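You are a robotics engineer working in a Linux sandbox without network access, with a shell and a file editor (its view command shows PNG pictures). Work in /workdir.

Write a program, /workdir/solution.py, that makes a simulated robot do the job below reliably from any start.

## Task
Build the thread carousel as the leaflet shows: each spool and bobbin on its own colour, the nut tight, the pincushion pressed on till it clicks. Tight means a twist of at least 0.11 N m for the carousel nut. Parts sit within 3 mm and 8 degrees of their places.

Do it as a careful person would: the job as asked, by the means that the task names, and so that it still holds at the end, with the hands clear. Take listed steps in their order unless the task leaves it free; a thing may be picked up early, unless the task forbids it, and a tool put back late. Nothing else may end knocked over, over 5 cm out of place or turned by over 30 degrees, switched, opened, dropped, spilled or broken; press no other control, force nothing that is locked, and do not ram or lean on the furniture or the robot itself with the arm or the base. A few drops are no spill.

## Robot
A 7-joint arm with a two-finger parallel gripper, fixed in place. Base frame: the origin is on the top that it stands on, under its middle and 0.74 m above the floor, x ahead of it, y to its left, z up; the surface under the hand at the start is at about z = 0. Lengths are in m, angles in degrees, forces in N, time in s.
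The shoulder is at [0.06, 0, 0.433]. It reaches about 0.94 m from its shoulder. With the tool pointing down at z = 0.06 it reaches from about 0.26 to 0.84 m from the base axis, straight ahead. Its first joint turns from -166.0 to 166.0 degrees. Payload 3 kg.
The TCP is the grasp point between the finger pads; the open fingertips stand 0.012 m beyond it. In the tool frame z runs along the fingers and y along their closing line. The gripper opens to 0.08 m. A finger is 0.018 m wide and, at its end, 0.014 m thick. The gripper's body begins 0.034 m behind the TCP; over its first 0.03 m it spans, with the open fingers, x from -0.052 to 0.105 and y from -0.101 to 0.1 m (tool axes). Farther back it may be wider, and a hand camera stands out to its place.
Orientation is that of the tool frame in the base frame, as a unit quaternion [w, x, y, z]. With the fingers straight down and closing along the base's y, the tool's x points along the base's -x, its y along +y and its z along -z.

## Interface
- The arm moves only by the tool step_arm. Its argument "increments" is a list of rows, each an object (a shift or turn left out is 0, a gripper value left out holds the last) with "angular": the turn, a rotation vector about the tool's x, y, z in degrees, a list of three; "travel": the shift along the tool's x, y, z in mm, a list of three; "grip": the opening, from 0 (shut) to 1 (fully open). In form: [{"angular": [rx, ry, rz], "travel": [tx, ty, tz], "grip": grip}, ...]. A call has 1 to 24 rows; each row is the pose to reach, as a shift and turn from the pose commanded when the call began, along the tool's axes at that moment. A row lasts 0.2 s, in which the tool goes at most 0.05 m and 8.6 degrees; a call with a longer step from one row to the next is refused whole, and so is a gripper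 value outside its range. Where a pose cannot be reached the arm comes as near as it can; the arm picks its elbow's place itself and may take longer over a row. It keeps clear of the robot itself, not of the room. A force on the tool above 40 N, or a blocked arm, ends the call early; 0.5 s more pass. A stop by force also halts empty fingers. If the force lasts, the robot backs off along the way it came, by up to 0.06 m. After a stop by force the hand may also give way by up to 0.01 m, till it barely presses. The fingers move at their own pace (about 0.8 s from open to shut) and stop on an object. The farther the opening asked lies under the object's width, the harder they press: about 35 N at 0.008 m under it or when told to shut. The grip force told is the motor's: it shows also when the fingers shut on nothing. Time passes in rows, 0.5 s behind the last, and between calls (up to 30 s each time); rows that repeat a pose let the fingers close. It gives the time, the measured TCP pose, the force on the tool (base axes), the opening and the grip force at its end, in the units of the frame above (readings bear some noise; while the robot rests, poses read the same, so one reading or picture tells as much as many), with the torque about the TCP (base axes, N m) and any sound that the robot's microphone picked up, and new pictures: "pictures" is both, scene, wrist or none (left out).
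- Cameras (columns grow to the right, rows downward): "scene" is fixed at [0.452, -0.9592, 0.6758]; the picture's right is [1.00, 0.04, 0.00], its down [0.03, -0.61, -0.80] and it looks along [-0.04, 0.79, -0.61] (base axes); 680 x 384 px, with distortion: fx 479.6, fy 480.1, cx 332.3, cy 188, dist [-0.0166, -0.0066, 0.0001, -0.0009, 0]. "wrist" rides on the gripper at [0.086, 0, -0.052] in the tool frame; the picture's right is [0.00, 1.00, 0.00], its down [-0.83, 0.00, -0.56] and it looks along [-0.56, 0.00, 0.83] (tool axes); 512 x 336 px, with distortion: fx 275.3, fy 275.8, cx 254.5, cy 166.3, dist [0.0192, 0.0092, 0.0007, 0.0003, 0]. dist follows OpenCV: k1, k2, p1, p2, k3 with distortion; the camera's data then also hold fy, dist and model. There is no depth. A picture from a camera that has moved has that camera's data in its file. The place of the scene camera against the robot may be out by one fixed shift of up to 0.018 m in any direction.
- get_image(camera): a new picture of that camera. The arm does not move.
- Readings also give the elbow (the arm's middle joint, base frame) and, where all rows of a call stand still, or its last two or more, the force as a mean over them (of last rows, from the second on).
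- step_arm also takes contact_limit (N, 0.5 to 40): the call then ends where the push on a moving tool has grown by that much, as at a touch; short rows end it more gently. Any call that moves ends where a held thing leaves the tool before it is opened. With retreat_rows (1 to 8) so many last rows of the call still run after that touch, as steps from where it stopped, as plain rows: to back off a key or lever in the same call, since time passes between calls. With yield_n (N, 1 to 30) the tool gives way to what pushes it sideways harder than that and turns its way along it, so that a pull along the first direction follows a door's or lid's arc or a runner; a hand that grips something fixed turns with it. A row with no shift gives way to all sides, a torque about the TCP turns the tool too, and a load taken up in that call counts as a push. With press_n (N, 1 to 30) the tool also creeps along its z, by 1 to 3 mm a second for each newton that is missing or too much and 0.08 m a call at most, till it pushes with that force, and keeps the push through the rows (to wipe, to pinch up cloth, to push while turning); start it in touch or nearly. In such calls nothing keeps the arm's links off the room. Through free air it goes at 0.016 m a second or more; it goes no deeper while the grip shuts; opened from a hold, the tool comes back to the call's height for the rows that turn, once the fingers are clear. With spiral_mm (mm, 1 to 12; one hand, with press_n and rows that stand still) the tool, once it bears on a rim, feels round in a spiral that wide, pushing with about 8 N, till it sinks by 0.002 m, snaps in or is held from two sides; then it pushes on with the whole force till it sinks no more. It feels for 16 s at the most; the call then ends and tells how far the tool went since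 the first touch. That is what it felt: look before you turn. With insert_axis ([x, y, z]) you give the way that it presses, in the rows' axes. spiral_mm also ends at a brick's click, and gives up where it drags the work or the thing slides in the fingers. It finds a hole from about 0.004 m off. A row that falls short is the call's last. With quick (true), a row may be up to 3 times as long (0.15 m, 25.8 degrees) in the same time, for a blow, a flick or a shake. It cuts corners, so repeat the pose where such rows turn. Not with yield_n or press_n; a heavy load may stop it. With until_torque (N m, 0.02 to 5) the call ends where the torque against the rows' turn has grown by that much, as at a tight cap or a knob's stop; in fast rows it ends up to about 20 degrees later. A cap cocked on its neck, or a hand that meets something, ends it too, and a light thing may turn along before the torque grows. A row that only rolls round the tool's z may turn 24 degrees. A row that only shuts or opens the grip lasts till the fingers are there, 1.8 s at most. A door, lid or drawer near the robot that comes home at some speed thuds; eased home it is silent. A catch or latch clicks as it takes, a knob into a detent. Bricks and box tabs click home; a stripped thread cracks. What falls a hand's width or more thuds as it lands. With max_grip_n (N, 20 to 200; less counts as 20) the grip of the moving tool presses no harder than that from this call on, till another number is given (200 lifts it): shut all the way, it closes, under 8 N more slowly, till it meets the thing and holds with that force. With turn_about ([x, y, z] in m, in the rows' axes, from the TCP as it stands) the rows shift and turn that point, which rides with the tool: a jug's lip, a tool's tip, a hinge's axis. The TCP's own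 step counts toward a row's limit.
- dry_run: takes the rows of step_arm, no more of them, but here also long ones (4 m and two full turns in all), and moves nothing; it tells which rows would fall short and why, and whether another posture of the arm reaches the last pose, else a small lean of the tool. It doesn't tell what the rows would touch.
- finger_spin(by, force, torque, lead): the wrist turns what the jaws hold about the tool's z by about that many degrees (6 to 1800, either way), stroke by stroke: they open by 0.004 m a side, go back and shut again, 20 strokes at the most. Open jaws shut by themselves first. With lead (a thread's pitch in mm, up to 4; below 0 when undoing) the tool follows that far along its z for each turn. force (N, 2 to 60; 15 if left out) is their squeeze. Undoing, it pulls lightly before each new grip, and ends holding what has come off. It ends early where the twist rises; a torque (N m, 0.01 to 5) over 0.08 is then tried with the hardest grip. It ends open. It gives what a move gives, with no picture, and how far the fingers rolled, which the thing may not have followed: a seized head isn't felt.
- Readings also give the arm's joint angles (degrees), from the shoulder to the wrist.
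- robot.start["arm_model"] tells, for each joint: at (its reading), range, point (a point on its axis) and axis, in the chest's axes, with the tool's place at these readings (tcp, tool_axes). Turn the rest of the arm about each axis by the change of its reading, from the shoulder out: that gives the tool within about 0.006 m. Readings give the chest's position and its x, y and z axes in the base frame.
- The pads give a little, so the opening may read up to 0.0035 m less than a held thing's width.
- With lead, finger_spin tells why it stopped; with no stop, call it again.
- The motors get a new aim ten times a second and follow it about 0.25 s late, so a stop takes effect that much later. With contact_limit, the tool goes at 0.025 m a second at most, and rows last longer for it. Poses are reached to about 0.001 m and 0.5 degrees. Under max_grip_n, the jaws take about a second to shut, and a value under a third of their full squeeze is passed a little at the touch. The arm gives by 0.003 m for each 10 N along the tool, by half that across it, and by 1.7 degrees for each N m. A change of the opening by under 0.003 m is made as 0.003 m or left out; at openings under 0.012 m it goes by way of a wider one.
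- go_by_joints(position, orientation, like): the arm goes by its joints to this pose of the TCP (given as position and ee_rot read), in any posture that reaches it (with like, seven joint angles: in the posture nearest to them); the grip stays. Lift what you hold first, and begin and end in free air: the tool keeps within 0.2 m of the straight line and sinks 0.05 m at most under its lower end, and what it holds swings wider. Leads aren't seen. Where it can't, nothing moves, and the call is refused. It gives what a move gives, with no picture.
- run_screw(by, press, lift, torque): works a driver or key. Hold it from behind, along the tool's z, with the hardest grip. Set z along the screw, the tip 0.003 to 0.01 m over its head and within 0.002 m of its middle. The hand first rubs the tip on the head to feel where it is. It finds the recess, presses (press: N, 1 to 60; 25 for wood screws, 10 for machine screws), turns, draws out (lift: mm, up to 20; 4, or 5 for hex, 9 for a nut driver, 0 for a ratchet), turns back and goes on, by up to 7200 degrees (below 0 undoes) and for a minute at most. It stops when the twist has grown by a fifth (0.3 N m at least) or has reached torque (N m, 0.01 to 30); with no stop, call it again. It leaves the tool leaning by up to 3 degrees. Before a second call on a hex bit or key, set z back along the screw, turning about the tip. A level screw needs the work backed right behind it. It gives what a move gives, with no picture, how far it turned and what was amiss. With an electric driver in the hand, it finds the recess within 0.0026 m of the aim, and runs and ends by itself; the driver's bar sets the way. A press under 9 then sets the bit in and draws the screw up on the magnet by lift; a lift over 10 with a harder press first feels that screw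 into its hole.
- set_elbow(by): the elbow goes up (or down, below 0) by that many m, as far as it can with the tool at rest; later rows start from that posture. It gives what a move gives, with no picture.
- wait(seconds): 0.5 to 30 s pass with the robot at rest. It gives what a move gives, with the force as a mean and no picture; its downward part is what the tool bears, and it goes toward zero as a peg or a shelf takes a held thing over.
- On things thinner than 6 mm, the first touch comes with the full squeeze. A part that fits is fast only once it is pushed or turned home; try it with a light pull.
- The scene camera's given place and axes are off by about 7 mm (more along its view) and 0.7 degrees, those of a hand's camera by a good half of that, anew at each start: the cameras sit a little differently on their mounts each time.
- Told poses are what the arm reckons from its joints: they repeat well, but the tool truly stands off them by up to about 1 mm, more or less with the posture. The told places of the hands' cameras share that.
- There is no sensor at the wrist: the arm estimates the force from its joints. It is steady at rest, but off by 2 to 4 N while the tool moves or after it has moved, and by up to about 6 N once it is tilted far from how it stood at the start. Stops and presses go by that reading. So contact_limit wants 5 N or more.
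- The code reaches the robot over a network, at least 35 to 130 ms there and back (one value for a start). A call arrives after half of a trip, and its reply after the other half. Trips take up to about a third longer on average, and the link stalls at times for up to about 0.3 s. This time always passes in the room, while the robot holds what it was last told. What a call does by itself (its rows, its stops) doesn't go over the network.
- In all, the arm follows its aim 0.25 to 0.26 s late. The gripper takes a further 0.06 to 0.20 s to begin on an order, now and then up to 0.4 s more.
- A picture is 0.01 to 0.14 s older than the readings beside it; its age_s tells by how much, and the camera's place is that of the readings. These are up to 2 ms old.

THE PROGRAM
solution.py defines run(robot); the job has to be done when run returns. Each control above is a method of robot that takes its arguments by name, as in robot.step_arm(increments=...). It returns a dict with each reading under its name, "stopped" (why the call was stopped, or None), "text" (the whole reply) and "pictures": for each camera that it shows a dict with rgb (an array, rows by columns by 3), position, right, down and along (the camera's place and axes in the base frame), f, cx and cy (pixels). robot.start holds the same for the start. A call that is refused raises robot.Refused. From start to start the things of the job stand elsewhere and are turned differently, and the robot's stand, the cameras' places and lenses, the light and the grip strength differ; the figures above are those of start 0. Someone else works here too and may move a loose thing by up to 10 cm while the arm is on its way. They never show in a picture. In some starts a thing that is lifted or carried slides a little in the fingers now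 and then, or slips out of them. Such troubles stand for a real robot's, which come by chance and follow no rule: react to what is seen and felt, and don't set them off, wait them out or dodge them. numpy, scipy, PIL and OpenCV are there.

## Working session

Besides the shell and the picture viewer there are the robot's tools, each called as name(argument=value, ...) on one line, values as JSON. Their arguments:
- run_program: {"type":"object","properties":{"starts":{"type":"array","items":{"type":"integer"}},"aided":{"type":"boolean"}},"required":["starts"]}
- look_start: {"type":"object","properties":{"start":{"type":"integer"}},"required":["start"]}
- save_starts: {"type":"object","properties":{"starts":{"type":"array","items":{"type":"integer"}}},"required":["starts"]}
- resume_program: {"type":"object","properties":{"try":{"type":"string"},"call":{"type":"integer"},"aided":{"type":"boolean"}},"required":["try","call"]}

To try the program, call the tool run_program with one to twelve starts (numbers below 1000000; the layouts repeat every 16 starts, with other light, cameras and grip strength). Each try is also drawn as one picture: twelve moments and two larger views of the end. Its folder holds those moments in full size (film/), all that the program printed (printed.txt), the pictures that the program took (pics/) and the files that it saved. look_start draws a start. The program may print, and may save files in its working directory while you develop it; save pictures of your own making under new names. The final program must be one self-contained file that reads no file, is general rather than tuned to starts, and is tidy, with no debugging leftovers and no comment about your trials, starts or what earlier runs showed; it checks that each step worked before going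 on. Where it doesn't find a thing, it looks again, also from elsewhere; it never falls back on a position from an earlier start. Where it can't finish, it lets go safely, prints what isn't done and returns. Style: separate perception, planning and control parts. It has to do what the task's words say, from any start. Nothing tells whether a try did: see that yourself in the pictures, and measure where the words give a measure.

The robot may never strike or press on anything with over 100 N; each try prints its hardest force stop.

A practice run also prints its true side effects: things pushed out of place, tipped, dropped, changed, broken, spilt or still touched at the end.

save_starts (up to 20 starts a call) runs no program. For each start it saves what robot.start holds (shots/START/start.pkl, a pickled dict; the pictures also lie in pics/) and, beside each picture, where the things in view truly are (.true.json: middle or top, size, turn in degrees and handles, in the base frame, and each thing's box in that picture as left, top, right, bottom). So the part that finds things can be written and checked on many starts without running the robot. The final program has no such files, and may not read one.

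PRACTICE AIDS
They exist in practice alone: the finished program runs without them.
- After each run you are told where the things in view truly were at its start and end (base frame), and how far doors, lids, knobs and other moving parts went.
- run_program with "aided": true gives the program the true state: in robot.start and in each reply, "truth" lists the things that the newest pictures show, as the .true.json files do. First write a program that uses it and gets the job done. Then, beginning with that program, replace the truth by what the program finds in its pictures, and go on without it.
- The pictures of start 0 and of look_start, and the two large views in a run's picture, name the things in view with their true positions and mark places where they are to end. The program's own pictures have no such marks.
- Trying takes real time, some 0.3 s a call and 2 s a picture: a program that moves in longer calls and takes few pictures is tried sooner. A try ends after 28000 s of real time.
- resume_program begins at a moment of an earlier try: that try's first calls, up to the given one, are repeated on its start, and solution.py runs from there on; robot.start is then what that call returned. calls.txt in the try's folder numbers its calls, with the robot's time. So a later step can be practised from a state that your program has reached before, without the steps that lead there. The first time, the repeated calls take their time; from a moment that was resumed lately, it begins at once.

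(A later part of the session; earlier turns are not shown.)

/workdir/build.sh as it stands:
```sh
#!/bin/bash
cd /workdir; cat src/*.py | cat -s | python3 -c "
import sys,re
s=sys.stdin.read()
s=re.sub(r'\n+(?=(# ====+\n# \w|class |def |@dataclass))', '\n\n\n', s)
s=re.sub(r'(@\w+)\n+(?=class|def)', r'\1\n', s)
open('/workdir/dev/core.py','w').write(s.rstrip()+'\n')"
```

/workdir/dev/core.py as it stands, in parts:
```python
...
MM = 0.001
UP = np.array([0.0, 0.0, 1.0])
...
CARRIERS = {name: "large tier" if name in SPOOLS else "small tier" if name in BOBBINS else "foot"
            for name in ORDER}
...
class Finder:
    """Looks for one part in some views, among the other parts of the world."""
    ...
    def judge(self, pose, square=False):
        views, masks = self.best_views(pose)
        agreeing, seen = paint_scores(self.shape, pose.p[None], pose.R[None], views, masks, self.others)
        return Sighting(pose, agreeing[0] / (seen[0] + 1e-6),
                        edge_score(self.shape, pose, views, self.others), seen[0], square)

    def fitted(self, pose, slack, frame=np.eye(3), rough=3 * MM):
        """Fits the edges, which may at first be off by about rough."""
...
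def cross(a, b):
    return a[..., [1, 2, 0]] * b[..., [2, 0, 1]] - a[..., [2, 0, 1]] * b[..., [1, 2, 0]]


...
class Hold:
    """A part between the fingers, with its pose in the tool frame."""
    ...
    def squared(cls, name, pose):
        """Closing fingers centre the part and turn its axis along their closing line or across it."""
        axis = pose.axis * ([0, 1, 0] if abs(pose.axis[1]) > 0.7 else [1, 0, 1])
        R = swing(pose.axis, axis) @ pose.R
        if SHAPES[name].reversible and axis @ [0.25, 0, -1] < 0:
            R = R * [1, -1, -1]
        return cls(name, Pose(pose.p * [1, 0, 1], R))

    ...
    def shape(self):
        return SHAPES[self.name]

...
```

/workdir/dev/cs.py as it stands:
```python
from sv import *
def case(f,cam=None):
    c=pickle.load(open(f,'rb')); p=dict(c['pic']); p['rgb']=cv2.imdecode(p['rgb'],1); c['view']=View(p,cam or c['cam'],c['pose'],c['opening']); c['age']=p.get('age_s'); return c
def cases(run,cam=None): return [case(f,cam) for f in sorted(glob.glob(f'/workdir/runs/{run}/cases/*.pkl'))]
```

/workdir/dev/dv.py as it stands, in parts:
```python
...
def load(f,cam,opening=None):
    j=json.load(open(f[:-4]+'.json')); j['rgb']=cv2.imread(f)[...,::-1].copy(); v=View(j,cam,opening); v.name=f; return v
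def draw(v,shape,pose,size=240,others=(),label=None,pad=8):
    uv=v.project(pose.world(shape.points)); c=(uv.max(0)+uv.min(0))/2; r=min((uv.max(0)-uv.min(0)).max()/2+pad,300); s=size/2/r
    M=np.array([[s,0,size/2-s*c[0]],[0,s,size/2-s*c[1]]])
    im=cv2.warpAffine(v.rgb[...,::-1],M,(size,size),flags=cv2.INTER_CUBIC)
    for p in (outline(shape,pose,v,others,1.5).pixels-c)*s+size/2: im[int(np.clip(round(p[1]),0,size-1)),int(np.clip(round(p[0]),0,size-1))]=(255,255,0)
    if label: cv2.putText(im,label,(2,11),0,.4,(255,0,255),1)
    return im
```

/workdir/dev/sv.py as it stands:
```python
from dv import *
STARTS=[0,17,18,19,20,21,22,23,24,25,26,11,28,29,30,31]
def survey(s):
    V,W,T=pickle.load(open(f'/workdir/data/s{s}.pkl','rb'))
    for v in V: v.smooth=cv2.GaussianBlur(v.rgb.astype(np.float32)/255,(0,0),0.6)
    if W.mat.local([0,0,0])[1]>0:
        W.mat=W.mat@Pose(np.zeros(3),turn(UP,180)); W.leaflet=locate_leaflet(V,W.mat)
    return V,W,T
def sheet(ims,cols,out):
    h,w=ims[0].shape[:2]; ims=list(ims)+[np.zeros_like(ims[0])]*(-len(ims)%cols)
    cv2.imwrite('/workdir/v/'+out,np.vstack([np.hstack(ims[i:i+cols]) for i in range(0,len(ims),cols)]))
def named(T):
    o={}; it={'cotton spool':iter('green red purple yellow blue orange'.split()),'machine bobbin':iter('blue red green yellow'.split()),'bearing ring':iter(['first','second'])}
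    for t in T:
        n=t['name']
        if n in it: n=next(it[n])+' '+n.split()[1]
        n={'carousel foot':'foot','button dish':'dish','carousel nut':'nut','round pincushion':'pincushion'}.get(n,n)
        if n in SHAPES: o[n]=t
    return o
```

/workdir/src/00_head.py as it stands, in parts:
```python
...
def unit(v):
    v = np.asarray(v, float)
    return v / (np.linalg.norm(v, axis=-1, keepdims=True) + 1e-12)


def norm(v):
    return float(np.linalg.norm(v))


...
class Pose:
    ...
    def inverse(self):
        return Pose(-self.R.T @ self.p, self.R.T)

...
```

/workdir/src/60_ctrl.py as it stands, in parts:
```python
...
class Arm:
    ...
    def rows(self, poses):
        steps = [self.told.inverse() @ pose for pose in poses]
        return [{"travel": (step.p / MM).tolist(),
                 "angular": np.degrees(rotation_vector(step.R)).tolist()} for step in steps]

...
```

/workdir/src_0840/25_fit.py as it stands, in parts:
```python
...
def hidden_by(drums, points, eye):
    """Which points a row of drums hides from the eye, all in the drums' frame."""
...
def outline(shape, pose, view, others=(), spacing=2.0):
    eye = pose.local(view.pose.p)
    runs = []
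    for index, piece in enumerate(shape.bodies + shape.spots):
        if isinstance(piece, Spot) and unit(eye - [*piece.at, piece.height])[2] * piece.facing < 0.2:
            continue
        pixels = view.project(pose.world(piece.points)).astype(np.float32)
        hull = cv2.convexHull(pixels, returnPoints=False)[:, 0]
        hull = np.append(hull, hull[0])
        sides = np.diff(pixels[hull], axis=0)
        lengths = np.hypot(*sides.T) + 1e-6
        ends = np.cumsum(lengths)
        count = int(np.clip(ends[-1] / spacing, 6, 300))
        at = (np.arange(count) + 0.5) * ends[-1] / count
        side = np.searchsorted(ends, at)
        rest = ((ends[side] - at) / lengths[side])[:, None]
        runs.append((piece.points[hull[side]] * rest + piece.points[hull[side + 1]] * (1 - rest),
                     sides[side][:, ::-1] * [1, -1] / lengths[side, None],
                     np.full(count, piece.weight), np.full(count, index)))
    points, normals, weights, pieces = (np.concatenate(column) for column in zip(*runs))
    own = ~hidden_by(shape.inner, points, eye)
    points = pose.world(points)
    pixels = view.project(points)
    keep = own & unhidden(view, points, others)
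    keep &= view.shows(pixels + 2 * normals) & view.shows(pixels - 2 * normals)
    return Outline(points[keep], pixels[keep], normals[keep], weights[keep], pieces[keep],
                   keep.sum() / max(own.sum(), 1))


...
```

View /workdir/runs/020_start43/film.png

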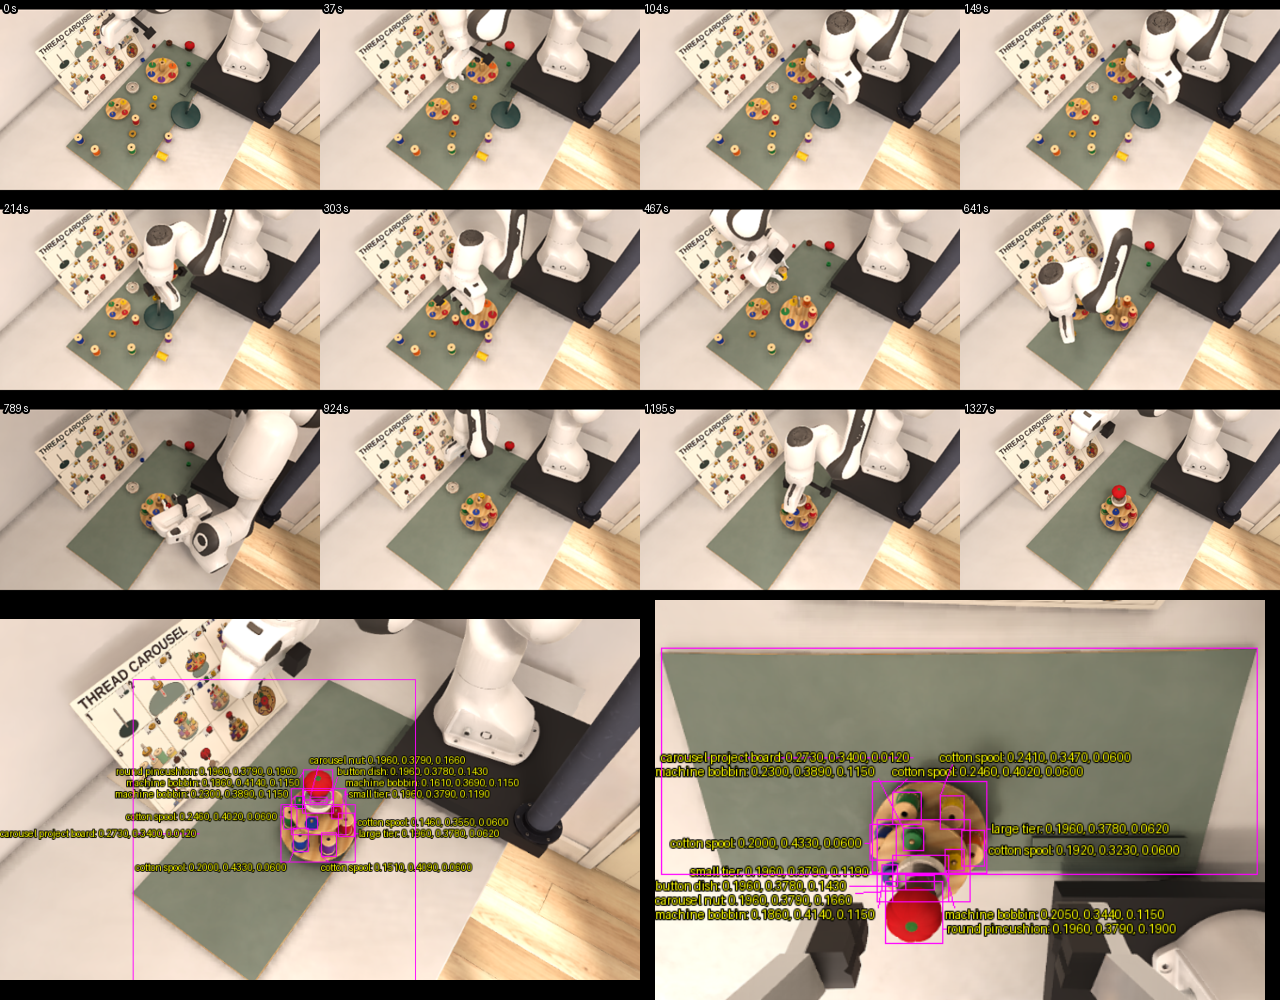

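```bash
cd /workdir; awk '/== yellow bobbin/,/== green bobbin/' runs/020_start34/log.txt | cut -c1-150 | sed 's/step_arm stopped: //' | head -90
```

```text
 412 == yellow bobbin #396
 415  inspect yellow bobbin [ 517.9 -282.    13.8] tilt 0 err [-0.1 -0.  -0.2]
 420  pick psi -20  c1.0(y87 p-20 r0 o34)
 424  confirm [-0.1 -0.1 -0.1] [-0.2 -0.2 -0.2] #406
 426  in hand [ 3.7  0.1 11.7] told [-0.3 -0.  -0.1] d [-1.6  0.1  0.6] psi -19.7 y 0.0 p0.68 e0.63 s2.1 o19.6 err [-0.2  2.6 -1.2] #408
 428  thread c1.2(y-56 p-20 r0 o28) #410
 435  in hand [ 3.7  0.1 11.6] told [ 0.  -0.1  0.4] d [-0. -0. -0.] psi -19.1 y 0.0 p0.40 e0.64 s2.1 o19.6 err [ 0.9 -1.2 -0.7] #417
 435  carrier True p0.85 e0.87 s1.1 yaw 7.5 err [-0.1  1.  -0.3]
 439  in hand [ 3.7  0.  11.6] told [ 0.2 -0.4 -0.2] d [-0.  -0.1 -0. ] psi -18.8 y 0.0 p0.41 e0.69 s2.1 o19.6 err [ 0.6 -1.1 -1.1] #419
 439  carrier True p0.82 e0.88 s0.9 yaw 7.5 err [-0.2  0.9 -0.2]
 444    #420 stopped in row 7: the force on the tool changed by as much as was asked; the commanded pose now lies on the ro heard: N
 446  in hand [ 3.7 -0.  11.6] told [0.4 0.4 0.6] d [ 0. -0.  0.] psi -18.6 y -0.0 p0.42 e0.66 s2.1 o19.6 err [ 0.5 -1.9 -1.2] #422
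 446  carrier True p0.86 e0.87 s0.9 yaw 8.2 err [-0.5  0.2 -0.1]
 450  in hand [ 3.7 -0.  11.7] told [0.8 0.5 0.3] d [ 0. -0.  0.] psi -18.5 y 0.0 p0.44 e0.69 s2.1 o19.6 err [ 0.1 -1.7 -1.2] #424
 450  carrier True p0.79 e0.89 s0.9 yaw 8.1 err [-0.5  0.5 -0.2]
 456    #425 stopped in row 7: the force on the tool changed by as much as was asked; the commanded pose now lies on the ro heard: N
 458  in hand [ 3.7 -0.  11.6] told [ 0.3 -0.7  0.2] d [-0. -0. -0.] psi -18.5 y -0.0 p0.42 e0.67 s2.1 o19.6 err [ 0.7 -0.9 -1.1] #427
 458  carrier True p0.91 e0.87 s0.9 yaw 7.4 err [-0.2  0.7  0. ]
 459  in hand [ 3.7 -0.1 11.6] told [ 0.  -1.   0.2] d [-0. -0. -0.] psi -18.5 y -0.0 p0.43 e0.68 s2.1 o19.6 err [ 1.  -1.9 -1.1] #429
 459  carrier True p0.78 e0.87 s0.9 yaw 7.4 err [-0.4  0.6 -0.2]
 464    #430 stopped in row 8: the force on the tool changed by as much as was asked; the commanded pose now lies on the ro heard: N
 466  in hand [ 3.7 -0.1 11.6] told [ 0.5 -0.1 -0.5] d [ 0. -0.  0.] psi -18.4 y -0.0 p0.42 e0.66 s2.1 o19.6 err [ 0.3 -1.7 -1. ] #432
 466  carrier True p0.89 e0.89 s0.9 yaw 7.8 err [-0.9  0.3 -0.2]
 470  in hand [ 3.7 -0.1 11.6] told [ 0.4 -0.2 -0.8] d [-0.  0. -0.] psi -18.5 y -0.0 p0.42 e0.67 s2.1 o19.6 err [ 0.  -1.  -1.1] #434
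 470  carrier True p0.79 e0.88 s0.9 yaw 7.8 err [-0.7  1.1 -0.1]
 475    #435 stopped in row 5: the force on the tool changed by as much as was asked; the commanded pose now lies on the ro heard: N
 477  in hand [ 3.7 -0.  11.7] told [ 0.7 -0.5  0.9] d [0. 0. 0.] psi -18.4 y -0.0 p0.43 e0.68 s2.1 o19.6 err [ 0.2 -1.5 -1.1] #437
 477  carrier True p0.85 e0.89 s0.9 yaw 7.4 err [-0.7  0.8 -0.2]
 478  in hand [ 3.7 -0.  11.6] told [0.2 0.1 0.4] d [-0.  0. -0.] psi -18.3 y -0.0 p0.42 e0.69 s2.1 o19.6 err [ 0.3 -1.3 -0.7] #439
 478  carrier True p0.79 e0.88 s0.9 yaw 7.4 err [-0.6  0.7 -0.2]
 482  in hand [ 3.7 -0.  11.7] told [ 0.  -0.3  0.5] d [ 0. -0.  0.] psi -18.2 y -0.0 p0.43 e0.70 s2.1 o19.6 err [ 0.4 -0.9 -1.4] #441
 483  carrier True p0.80 e0.88 s0.9 yaw 7.6 err [-0.3  0.9  0.1]
 489    #442 stopped in row 7: the force on the tool changed by as much as was asked; the commanded pose now lies on the ro heard: N
 492  in hand [ 3.7 -0.  11.6] told [ 0.1 -0.9 -0.1] d [-0.  0. -0.] psi -18.4 y -0.0 p0.42 e0.67 s2.1 o19.6 err [ 0.3 -1.4 -1.1] #444
 492  carrier True p0.91 e0.87 s0.9 yaw 7.0 err [-0.4  0.5  0.1]
 496  in hand [ 3.7 -0.  11.6] told [ 0.1 -0.8 -0.5] d [-0. -0. -0.] psi -18.4 y -0.0 p0.43 e0.68 s2.1 o19.6 err [ 0.1 -1.5 -0.8] #446
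 496  carrier True p0.81 e0.88 s0.9 yaw 7.1 err [-0.4  0.5  0.2]
 503    #447 stopped in row 7: the force on the tool changed by as much as was asked; the commanded pose now lies on the ro heard: N
 505  in hand [ 3.7 -0.1 11.6] told [ 1.3 -0.3 -0.3] d [-0. -0. -0.] psi -18.5 y -0.1 p0.42 e0.65 s2.1 o19.6 err [ 0.7 -1.4 -0.7] #449
 505  carrier True p0.88 e0.87 s0.9 yaw 8.8 err [-0.6  0.4  0.2]
 507  in hand [ 3.7 -0.  11.6] told [ 0.8 -0.4 -0.3] d [0. 0. 0.] psi -18.5 y -0.1 p0.43 e0.70 s2.1 o19.6 err [ 1.  -1.4 -0.9] #451
 507  carrier True p0.81 e0.87 s0.9 yaw 8.7 err [-0.6  0.5 -0.1]
 513    #452 stopped in row 13: the force on the tool changed by as much as was asked; the commanded pose now lies on the r heard: N
 513  let go at [ 463.6 -146.5  119.4] F [-0.7, 0.3, 0.1] #452
 519  carrier True p0.91 e0.84 s4.7 yaw 9.3 err [-0.9 -0.2 -0.4]
 519  seated True p0.97 e0.83 s5.3 off [ 0.3  0.5 -0.6] err [-0.3 -0.3 -1.3] #459
 519 == green bobbin #459
```

```bash
cd /workdir; awk '/== orange spool/,/== yellow spool/' runs/020_start43/log.txt | cut -c1-150 | sed 's/step_arm stopped: //' | head -40; awk '/== nut/,/DONE/' runs/020_start43/log.txt | cut -c1-150 | sed 's/step_arm stopped: //' | grep -v carrier; head -12 runs/020_start43/log.txt
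```

```text
 194 == orange spool #178
 198  inspect orange spool [304.8 639.6  29.1] tilt 0 err [-0.2 -0.4  1.1]
 198  pick psi 0  c0.0(y54 p0 r0 o42)
 200  confirm [0.  0.2 1. ] [-0.2 -0.2  2. ] #187
 203  in hand [0.3 0.4 5.9] told [-0.3  0.2  0.1] d [ 0.1  0.4 -0. ] psi -0.3 y -0.1 p0.93 e0.84 s1.5 o28.2 err [-0.7  0.1  2. ] #189
 204    #190 stopped in row 5: the held thing left the tool; the commanded pose is now the measured one heard: None F [0.4, 0.4, -0.
 204 !! orange spool: the orange spool slipped out of the fingers
 204 == orange spool #191
 207  inspect orange spool [303.9 639.6  29.1] tilt 0 err [-0.1  0.6  1.1]
 207  pick psi -0  c0.0(y63 p0 r0 o42)
 209  confirm [0.3 0.2 0.1] [0.2 0.8 1.2] #199
 212  in hand [-0.1  0.4  5.4] told [0.3 0.1 0.6] d [ 0.2  0.4 -0. ] psi -0.7 y -0.0 p0.91 e0.78 s1.5 o28.2 err [-0.4 -0.1  1.2] #201
 213  thread c0.3(y-71 p-1 r-0 o36) #203
 220  in hand [-0.1  0.4  5.5] told [ 0.5 -0.1 -0.1] d [ 0.  -0.   0.1] psi -1.2 y 0.0 p0.95 e0.85 s1.5 o28.2 err [ 0.5 -0.6  1.4] #210
 220  carrier True p0.84 e0.84 s1.6 yaw -153.7 err [0.4 0.1 1.8]
 221  in hand [-0.1  0.4  5.5] told [ 0.2 -0.4 -0.4] d [0. 0. 0.] psi -1.2 y 0.1 p0.95 e0.86 s1.5 o28.2 err [ 0.6 -0.4  1. ] #212
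 221  carrier True p0.90 e0.83 s1.5 yaw -153.8 err [ 0.3 -0.1  2. ]
 224  let go at [193.2 323.6  61.9] F [0.4, 2.6, -1.1] #213
 231  carrier True p0.66 e0.88 s3.7 yaw -153.5 err [ 0.2 -0.3  1.7]
 231  seated True p0.81 e0.79 s3.0 off [ 0.3 -0.3  0. ] err [ 0.2 -0.5  1.8] #225
 231 == yellow spool #225
 533 == nut #543
 537  inspect nut [382.   8.  23.] tilt 0 err -
 537  pick psi -0  c0.2(y-165 p0 r0 o43)
 540  confirm [-0.2 -0.3  0. ] - #552
 542  in hand [-1.2  0.2  4. ] told [-0.1  0.  -0. ] d [-1.3  0.2 -0. ] psi 0.1 y 0.0 p0.74 e0.46 s1.8 o29.4 err - #554
 544  thread c0.1(y-166 p0 r0 o37) #556
 548  in hand [-1.2  0.3  3.9] told [0.5 0.4 0.2] d [ 0.   0.1 -0.1] psi 0.6 y 0.1 p0.85 e0.57 s1.8 o29.4 err - #561
 549  in hand [-1.2  0.3  3.9] told [ 1.   0.8 -0.4] d [0. 0. 0.] psi 1.0 y 0.1 p0.83 e0.59 s1.8 o29.4 err - #563
 553    #564 stopped in row 9: the force on the tool changed by as much as was asked; the commanded pose now lies on the ro heard: N
 555  in hand [-1.2  0.3  3.9] told [0.3 0.2 0.7] d [ 0. -0.  0.] psi 1.4 y 0.1 p0.87 e0.60 s1.8 o29.4 err - #566
 556  in hand [-1.2  0.3  3.9] told [-0.3  0.3 -0.1] d [ 0. -0. -0.] psi 1.6 y 0.1 p0.85 e0.59 s1.8 o29.4 err - #568
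 557  in hand [-1.2  0.3  3.9] told [0.1 0.2 0. ] d [0. 0. 0.] psi 1.7 y 0.1 p0.85 e0.61 s1.8 o29.4 err - #570
 561    #571 stopped in row 9: the force on the tool changed by as much as was asked; the commanded pose now lies on the ro heard: N
 563  in hand [-1.2  0.3  4. ] told [-0.8  0.   0.2] d [ 0. -0.  0.] psi 1.9 y 0.2 p0.84 e0.61 s1.8 o29.4 err - #573
 565  in hand [-1.1  0.3  4. ] told [-1.1 -0.7 -0.1] d [0. 0. 0.] psi 2.0 y 0.2 p0.82 e0.59 s1.8 o29.4 err - #575
 569    #576 stopped in row 11: the force on the tool changed by as much as was asked; the commanded pose now lies on the r heard: N
 588  spin (180, 0.18, 1.25) False rolled 180.0 [196.1 378.4 177. ] F [-0.9, 0.9, -0.5] #577
 710  spin (900, 0.18, 1.25) False rolled 900.0 [195.7 378.4 174.7] F [-0.8, -0.3, -0.5] #579
 825  spin (900, 0.18, 1.25) False rolled 900.0 [196.3 378.5 171.5] F [-1.0, 0.8, -0.8] #581
 867    #583 finger_spin stopped: the twist at the wrist rose to the torque asked for heard: None F [0.3, 0.7, -0.4] 
 867  spin (900, 0.18, 1.25) True rolled 163.0 [195.9 378.4 171.1] F [0.3, 0.7, -0.4] #583
 889    #585 finger_spin stopped: the twist at the wrist rose to the torque asked for heard: None F [-1.5, 1.1, -0.6] 
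 889  spin (30, 0.18, 1.25) True rolled 2.0 [196.  378.8 171.1] F [-1.5, 1.1, -0.6] #585
 893  seated True p0.89 e0.72 s3.7 off [-0.3 -0.1  0.6] err - #590
 893 == pincushion #590
 897  inspect pincushion [286.8 -28.7  24.1] tilt 12 err -
 897  pick psi 8  c1.0(y-76 p20 r0 o63)
 900  confirm [ 0.  -0.   0.3] - #599
 902  in hand [-0.8  0.3  7.1] told [ 0.1 -0.3  0.2] d [-0.1  0.3 -0. ] psi 8.4 y -0.1 p0.85 e0.56 s1.6 o49.2 err - #601
 902    #602 stopped in row 6: the held thing left the tool; the commanded pose is now the measured one heard: None F [-0.8, 1.6, -1
 903 !! pincushion: the pincushion slipped out of the fingers
 903 == pincushion #603
 907  inspect pincushion [286.7 -36.6  20.2] tilt 0 err -
 907  pick psi 10  c1.3(y4 p10 r0 o63)
 910  confirm [-0.1  0.2  0. ] - #611
 912  in hand [-0.8  0.3  7.2] told [ 0.4 -0.1  0.2] d [0.4 0.3 0.1] psi 10.2 y 0.0 p0.81 e0.63 s1.6 o49.2 err - #613
 913  thread c0.0(y73 p10 r0 o57) #615
 917  in hand [-0.8  0.3  7.1] told [ 0.2  0.3 -0.1] d [ 0.   0.1 -0.1] psi 10.3 y 0.0 p0.87 e0.64 s1.6 o49.2 err - #621
 918  in hand [-0.8  0.4  7.1] told [ 0.   0.1 -0.3] d [ 0.  0. -0.] psi 10.3 y 0.1 p0.88 e0.64 s1.6 o49.2 err - #623
 923  press [196.5 379.  199.2]
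 935    #627  heard: snap F [-6.6, -4.8, 19.0] 
 940  pressed True ['snap'] [196.2 379.2 198.1] F [-0.6, -0.5, 0.5] #628
 940  let go at [195.7 378.9 191. ] F [-0.6, -0.5, 0.5] #628
 945  seated True p0.80 e0.74 s3.9 off [-0.1 -0.1  0.6] err - #635
 946 DONE #637 t 1327.0
  40 stock #28 mount [ 1.   0.9 -1.7]
  40 == stand #28
  49  inspect foot [ 99.9 308.9  83.2] tilt 6 err [-0.1 -0.1  0.2]
  49 == aside second ring #32
  53  inspect second ring [243.8 352.1  12. ] tilt 0 err [-0.2  0.1  0. ]
  53  pick psi 0  c0.0(y134 p0 r0 o43)
  55  confirm None None #40
  55 !! foot: the second ring has moved
  55 == stand #40
  59  inspect foot [100.  308.2  83.4] tilt 6 err [-0.  -0.8  0.4]
  59 == aside second ring #45
  62  inspect second ring [244. 352.  12.] tilt 0 err [ 0. -0.  0.]
```

```bash
cd /workdir; for r in 020_start34 020_start43; do echo $r; awk '/^ *[0-9]+ == /{n=$3" "$4} /pick psi/{psi=$4} /confirm/{c=$0; sub(/.*confirm /,"",c); sub(/#.*/,"",c); f=1} /in hand/{l=$0; sub(/.* d /,"",l); sub(/psi.* e0/,"e0",l); sub(/ s[0-9].*err/,"",l); sub(/#.*/,"",l); if(f){printf "%-16s %4s %s | %s\n", n,psi,c,l; f=0}}' runs/$r/log.txt; done
```

```text
020_start34
aside red          36 [0.2 0.1 0.3] [-0.7  0.4 -0.5]  | [-1.  0. -0.] e0.65 [ 1.2 -1.1 -1.5] 
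first ring         11 [-0.7 -0.9  0.5] [-1.  -1.2 -0.3]  | [-1.   0.  -0.2] e0.59 [-1.6 -1.1 -0.3] 
large tier          0 [-0.1  0.   0. ] [-0.5  0.  -0. ]  | [ 0.1  0.3 -0.1] e0.81 [-0.8  0.2  0. ] 
red spool           0 [ 0.2 -0.2 -0. ] [-0.7  0.2 -0.1]  | [-0.5  0.1 -0. ] e0.74 [ 0.2 -0.3 -0.1] 
orange spool      -10 [ 0.1 -0.2 -0.1] [-0.1  0.4 -0.1]  | [ 0.1  0.2 -0. ] e0.84 [ 0.1  0.4 -0.1] 
yellow spool      -10 [0.  0.3 0.1] [-0.7  0.8  0.1]  | [-0.1  0.2  0. ] e0.78 [-0.6  1.   0.1] 
green spool       -44 [0.2 0.2 1.1] [0.2 0.3 0.4]  | [-0.1  0.2 -0.1] e0.80 [ 0.6 -0.2  0.4] 
blue spool        -28 [ 0.3 -0.2  0. ] [-0.2 -0.2 -0. ]  | [-0.1  0.3  0.1] e0.82 [-0.3 -0.4 -0. ] 
purple spool       36 [0.4 0.2 0. ] [ 0.2  0.1 -0. ]  | [-0.1  0.1 -0.1] e0.83 [ 0.4  0.1 -0. ] 
second ring       -27 [-0.1 -0.1  0.2] [-0.9  0.1 -0.9]  | [-0.3  0.  -0.7] e0.63 [-0.9  0.9 -0.1] 
small tier          0 [ 0.1  0.3 -0. ] [-0.5 -0.1 -0.1]  | [ 0.4  0.2 -0. ] e0.78 [-0.1  0.4 -0.1] 
red bobbin        -10 [ 0.  -0.2  0. ] [-0.2 -0.2 -0.2]  | [ 0.3  0.1 -0.1] e0.64 [ 0.1  0.8 -0.2] 
yellow bobbin     -20 [-0.1 -0.1 -0.1] [-0.2 -0.2 -0.2]  | [-1.6  0.1  0.6] e0.63 [-0.2  2.6 -1.2] 
green bobbin        0 [-0.1  0.1 -0. ] [-0.6  0.3 -0.2]  | [-1.8  0.1  0. ] e0.62 [ 1.1  0.6 -1.2] 
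blue bobbin       -10 [-0.1 -0.1 -0.1] [-0.3  0.5 -0.3]  | [-0.3  0.  -0.3] e0.72 [-0.1  0.6  0.1] 
dish #517          -0 [ 0.2 -0.2 -0. ] [ 0.   0.6 -0. ]  | [ 0.2  0.2 -0. ] e0.91 [ 0.4  0.6 -0. ] 
aside nut         -10 [-0.4  0.3 -0.1] [-0.2  0.5 -0. ]  | [ 0.6  0.1 -0.1] e0.63 [-0.8  0.9 -0. ] 
aside nut          62 [-3.  -0.5 -0.2] [-0.3  0.4 -0.1]  | [-0.2  0.2  0.1] e0.53 [-0.9  0.2 -0.1] 
nut #590            0 [-0.1  0.  -0. ] [-0.1 -0.1 -0. ]  | [-0.2  0.2 -0. ] e0.55 [-0.2  0.7 -0. ] 
pincushion #623     0 [-0.1  0.1 -0.2] -  | [-0.3  0.1 -0. ] e0.53 - 
020_start43
aside second       -0 [-0.3  0.   0.7] [-0.3 -0.   0.8]  | [-0.   0.2  0. ] e0.73 [-0.4 -0.1  0.8] 
aside foot         23 [0.  0.3 0.3] [-0.3 -0.4  0.7]  | [-0.8 -0.6 -1.4] e0.88 [-0.8  0.2  0.6] 
first ring          0 [-0.3  0.1  0. ] [-0.3 -0.3  1. ]  | [-0.9  0.2 -0. ] e0.78 [-1.1  0.2  1. ] 
large tier        -10 [ 0.3 -0.   0.2] [ 0.1 -0.3  1.3]  | [-0.   0.3 -0.1] e0.76 [0.5 0.1 1.4] 
red spool          -0 [ 0.1 -0.2  0.1] [-0.1 -0.4  1.2]  | [-0.2  0.3 -0. ] e0.77 [-0.1 -0.7  0.2] 
orange spool        0 [0.  0.2 1. ] [-0.2 -0.2  2. ]  | [ 0.1  0.4 -0. ] e0.84 [-0.7  0.1  2. ] 
orange spool       -0 [0.3 0.2 0.1] [0.2 0.8 1.2]  | [ 0.2  0.4 -0. ] e0.78 [-0.4 -0.1  1.2] 
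yellow spool      -45 [-0.4 -0.2 -0. ] [-0.7 -0.6  0.5]  | [-0.5  0.2 -0.5] e0.77 [-1.5  0.1  0.5] 
green spool        -0 [ 0.1 -0.1  0.1] [-0.1 -0.5  1.1]  | [-0.4  0.2 -0. ] e0.79 [-0.2 -0.8  1.2] 
blue spool          0 [0.1 0.1 1. ] [-0.3 -0.1  2.1]  | [ 0.2  0.3 -0. ] e0.82 [-0.5 -0.1  2.1] 
purple spool        0 [0.  0.2 0.3] [-0.   0.2  1.6]  | [ 0.1  0.3 -0. ] e0.86 [-0.   0.4  1.6] 
second ring        -0 [-0.1 -0.2  0.1] [-0.2 -0.8  1.1]  | [-0.5  0.2 -0. ] e0.72 [-0.6 -1.2  1.1] 
small tier          0 [-0.1 -0.2  0.4] [-0.3 -0.3  1.3]  | [-0.   0.3 -0. ] e0.76 [-0.1 -0.5  1.4] 
red bobbin         90 [-0.1 -0.4  0. ] [-0.7  0.2  0.3]  | [-1.5  0.3 -0. ] e0.72 [-1.3  0.   0.3] 
yellow bobbin      45 [ 0.3 -0.2 -0. ] [ 0.4 -0.1  0.9]  | [-0.6  0.2 -0.6] e0.72 [ 1.3 -0.3 -0.1] 
green bobbin       39 [-0.4  0.  -0.7] [0.2 0.3 0.9]  | [-0.4  0.2 -0.3] e0.72 [0.3 1.1 0.9] 
blue bobbin       -10 [-0.2 -0.1  1.3] [-0.4 -0.4  1.2]  | [-0.5 -0.  -2.4] e0.56 [-0.3 -0.5  3.7] 
dish #517          -0 [-0.2 -0.3  0.1] [-0.4 -0.2  1.2]  | [-0.5  0.3 -0. ] e0.86 [-0.5 -0.8  0.2] 
nut #543           -0 [-0.2 -0.3  0. ] -  | [-1.3  0.2 -0. ] e0.46 - 
pincushion #590     8 [ 0.  -0.   0.3] -  | [-0.1  0.3 -0. ] e0.56 - 
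pincushion #603    10 [-0.1  0.2  0. ] -  | [0.4 0.3 0.1] e0.63 - 
```

```bash
cd /workdir/dev; export OMP_NUM_THREADS=1 OPENBLAS_NUM_THREADS=1; cat > ih.py <<'EOF'
from cs import *
# closing pictures: prior pose (from the pick) against the picture, and the first picture in the air
ims=[]
for run in sys.argv[2:]:
    fs=sorted(glob.glob(f'/workdir/runs/{run}/cases/*.pkl')); C=[pickle.load(open(f,'rb')) for f in fs]
    for i,c in enumerate(C[:-1]):
        if 'pick' in c['stack'] and 'look' not in c['stack'] and C[i+1]['held'] is not None:
            n=C[i+1]['held'].name
            if not any(k in n for k in sys.argv[1].split(',')): continue
            a,b=case(fs[i]),case(fs[i+1]); h=Hold.squared(n,a['pose'].inverse()@a['world'].parts[n])
            for x,hh in ((a,h),(b,h),(b,b['held'])):
                s=Finder(x['world'],n,[x['view']],aloft=True).judge(x['pose']@hh.pose)
                ims.append(draw(x['view'],SHAPES[n],x['pose']@hh.pose,200,label='%d e%.2f'%(x['n'],s.edges)))
sheet(ims,6,'a.png')
EOF
python3 ih.py bobbin,nut 020_start34
```

```text
(no output)
```

View /workdir/v/a.png

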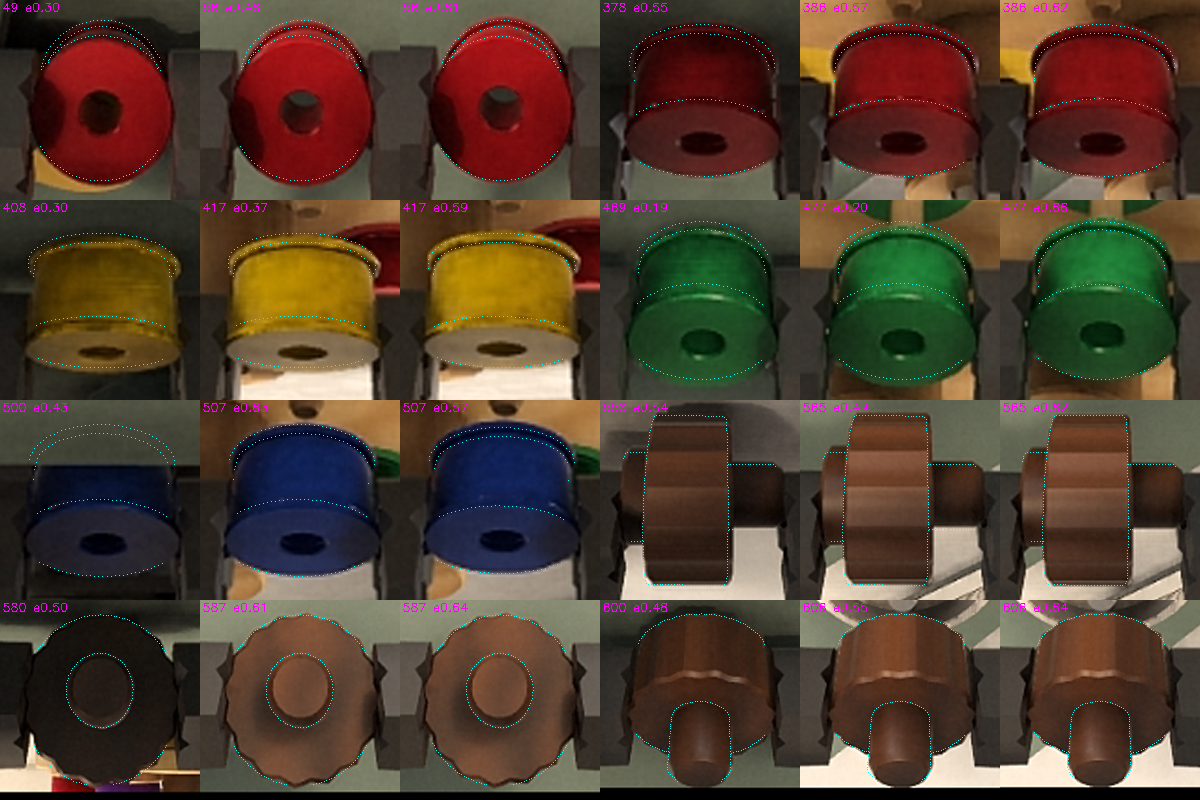

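```bash
cd /workdir && python3 - <<'EOF'
p='/workdir/src/25_fit.py'; s=open(p).read()
s=s.replace("""    own = ~hidden_by(shape.inner, points, eye)
""","""    sunk = np.array([piece.facing * 0.6 * MM if isinstance(piece, Spot) else 0.0 for piece in all_pieces])
    own = ~hidden_by(shape.inner, points + np.outer(sunk[pieces], UP), eye)
""")
s=s.replace("""    runs = []
    for index, piece in enumerate(shape.bodies + shape.spots):""","""    runs, all_pieces = [], shape.bodies + shape.spots
    for index, piece in enumerate(all_pieces):""")
open(p,'w').write(s)
EOF
./build.sh; cd dev; export OMP_NUM_THREADS=1 OPENBLAS_NUM_THREADS=1; cat > ih2.py <<'EOF'
from cs import *
def tn(T,name,p):
    kind=name.split()[-1]; c=[np.array(t['centre']) for t in T if kind in t['name'] and (kind!='tier' or t['name']==name)]
    c=min([p-x for x in c],key=norm) if c else None
    return c if c is not None and norm(c)<.006 else None
V=[None,(2,.05),(.5,.5),(.3,.5),(1,1),(.05,2)]; rows=[]
for run in sys.argv[1:]:
    fs=sorted(glob.glob(f'/workdir/runs/{run}/cases/*.pkl')); C=[pickle.load(open(f,'rb')) for f in fs]
    for i,c in enumerate(C[:-1]):
        if 'pick' in c['stack'] and 'look' not in c['stack'] and C[i+1]['held'] is not None and 'aim' in C[i+1]['stack']:
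            n=C[i+1]['held'].name; a=case(fs[i]); h=Hold.squared(n,a['pose'].inverse()@a['world'].parts[n]); out=[]
            J=[]; j=i+1
            while j<len(C) and 'aim' in C[j]['stack']: J.append(j); j+=1
            b=case(fs[J[0]])
            for v in V:
                hp=h.pose
                if v:
                    x=b if os.environ.get('AIR') else a
                    tool=x['pose']; across=tool.R[:,1]; side=unit(np.cross(across,UP)); fr=np.column_stack([side,across,np.cross(side,across)])
                    hp=tool.inverse()@Finder(x['world'],n,[x['view']],aloft=True).fitted(tool@hp,(v[0],.3,v[1],.3,.5,.3),fr,1.5*MM)
                e=[]
                for j in J:
                    ep=tn(C[j]['truth'],n,(C[j]['pose']@hp).p); ec=tn(C[j]['truth'],CARRIERS[n],C[j+1]['world'].parts[CARRIERS[n]].p)
                    if ep is not None and ec is not None: e.append((ep-ec)@unit(np.cross(C[j]['pose'].R[:,1],UP)))
                out.append(np.mean(e)*1e3 if e else np.nan)
            if not np.isnan(out[0]): rows.append(out); ('spool' in n or 'tier' in n) or print('%-14s %4.0f'%(n,h.pitch),np.round(out,1))
print(V); print('rms',np.sqrt(np.mean(np.square(rows),0)).round(2),'mean',np.mean(rows,0).round(2),'max',np.abs(rows).max(0).round(1))
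EOF
python3 ih2.py 020_start34 020_start43; AIR=1 python3 ih2.py 020_start34 020_start43 | tail -1
```

```text
first ring       -8 [1.  2.  1.5 1.3 1.6 1. ]
second ring     -27 [0.7 0.1 0.7 0.7 0.6 0.7]
red bobbin      -10 [1.3 1.  1.1 1.2 0.8 1.3]
yellow bobbin   -20 [0.5 2.7 0.6 0.5 0.6 0.5]
green bobbin     -0 [-0.2  1.4  0.2 -0.   0.1 -0.2]
blue bobbin     -10 [0.5 1.1 0.6 0.6 0.8 0.5]
dish              0 [-0.4 -0.6 -0.6 -0.6 -0.7 -0.4]
nut               0 [-0.1  0.1 -0.2 -0.2 -0.3 -0.1]
first ring        0 [0.2 1.1 0.5 0.3 0.6 0.2]
second ring       0 [0.4 0.8 0.6 0.5 0.6 0.4]
red bobbin       90 [-0.7 -0.7 -0.1  0.  -0.2  0.2]
yellow bobbin    45 [-0.5  0.2  0.1  0.   0.2 -0.5]
green bobbin     36 [0.  0.5 0.4 0.3 0.5 0. ]
blue bobbin     -11 [-0.7  0.4 -0.5 -0.6 -0.5 -0.7]
dish             -0 [0.7 1.2 0.7 0.7 0.7 0.7]
[None, (2, 0.05), (0.5, 0.5), (0.3, 0.5), (1, 1), (0.05, 2)]
rms [0.56 0.9  0.57 0.55 0.57 0.58] mean [0.21 0.5  0.22 0.21 0.14 0.23] max [1.3 2.7 1.5 1.3 1.6 1.4]
rms [0.56 1.21 0.63 0.59 0.63 0.57] mean [0.21 0.49 0.19 0.19 0.09 0.21] max [1.3 4.2 1.5 1.3 1.6 1.3]
```

```bash
cd /workdir/dev; export OMP_NUM_THREADS=1 OPENBLAS_NUM_THREADS=1; cat > one.py <<'EOF'
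from cs import *
# one.py run:call:name ... draws the believed pose, and a refit
ims=[]
for a in sys.argv[1:]:
    run,n,name=a.split(':'); c=case(f'/workdir/runs/{run}/cases/{int(n):04d}.pkl'); W=c['world']; v=c['view']
    held=c['held'] is not None and c['held'].name==name
    p=c['pose']@c['held'].pose if held else W.parts[name]
    f=Finder(W,name,[v],aloft=held or name in W.built); s=f.judge(p); q=f.fitted(p,(1.5,1.5,1.5,3,3,10),rough=1.5*MM); t=f.judge(q)
    print(a,c['stack'][3:7],'p%.2f e%.2f s%.1f'%(s.paint,s.edges,s.seen),'-> p%.2f e%.2f'%(t.paint,t.edges),((q.p-p.p)*1e3).round(1))
    ims+=[cv2.resize(v.rgb[...,::-1],(384,252)),cv2.resize(draw(v,SHAPES[name],p,252,pad=25),(384,252))]
sheet(ims,4 if len(ims)>2 else 2,'a.png')
EOF
python3 one.py "020_start43:40:second ring"
```

```text
020_start43:40:second ring ['pick', 'g', 'move_aside', 'g'] p-0.13 e0.57 s2.5 -> p-0.11 e0.69 [-0.6  0.2 -0.2]
```

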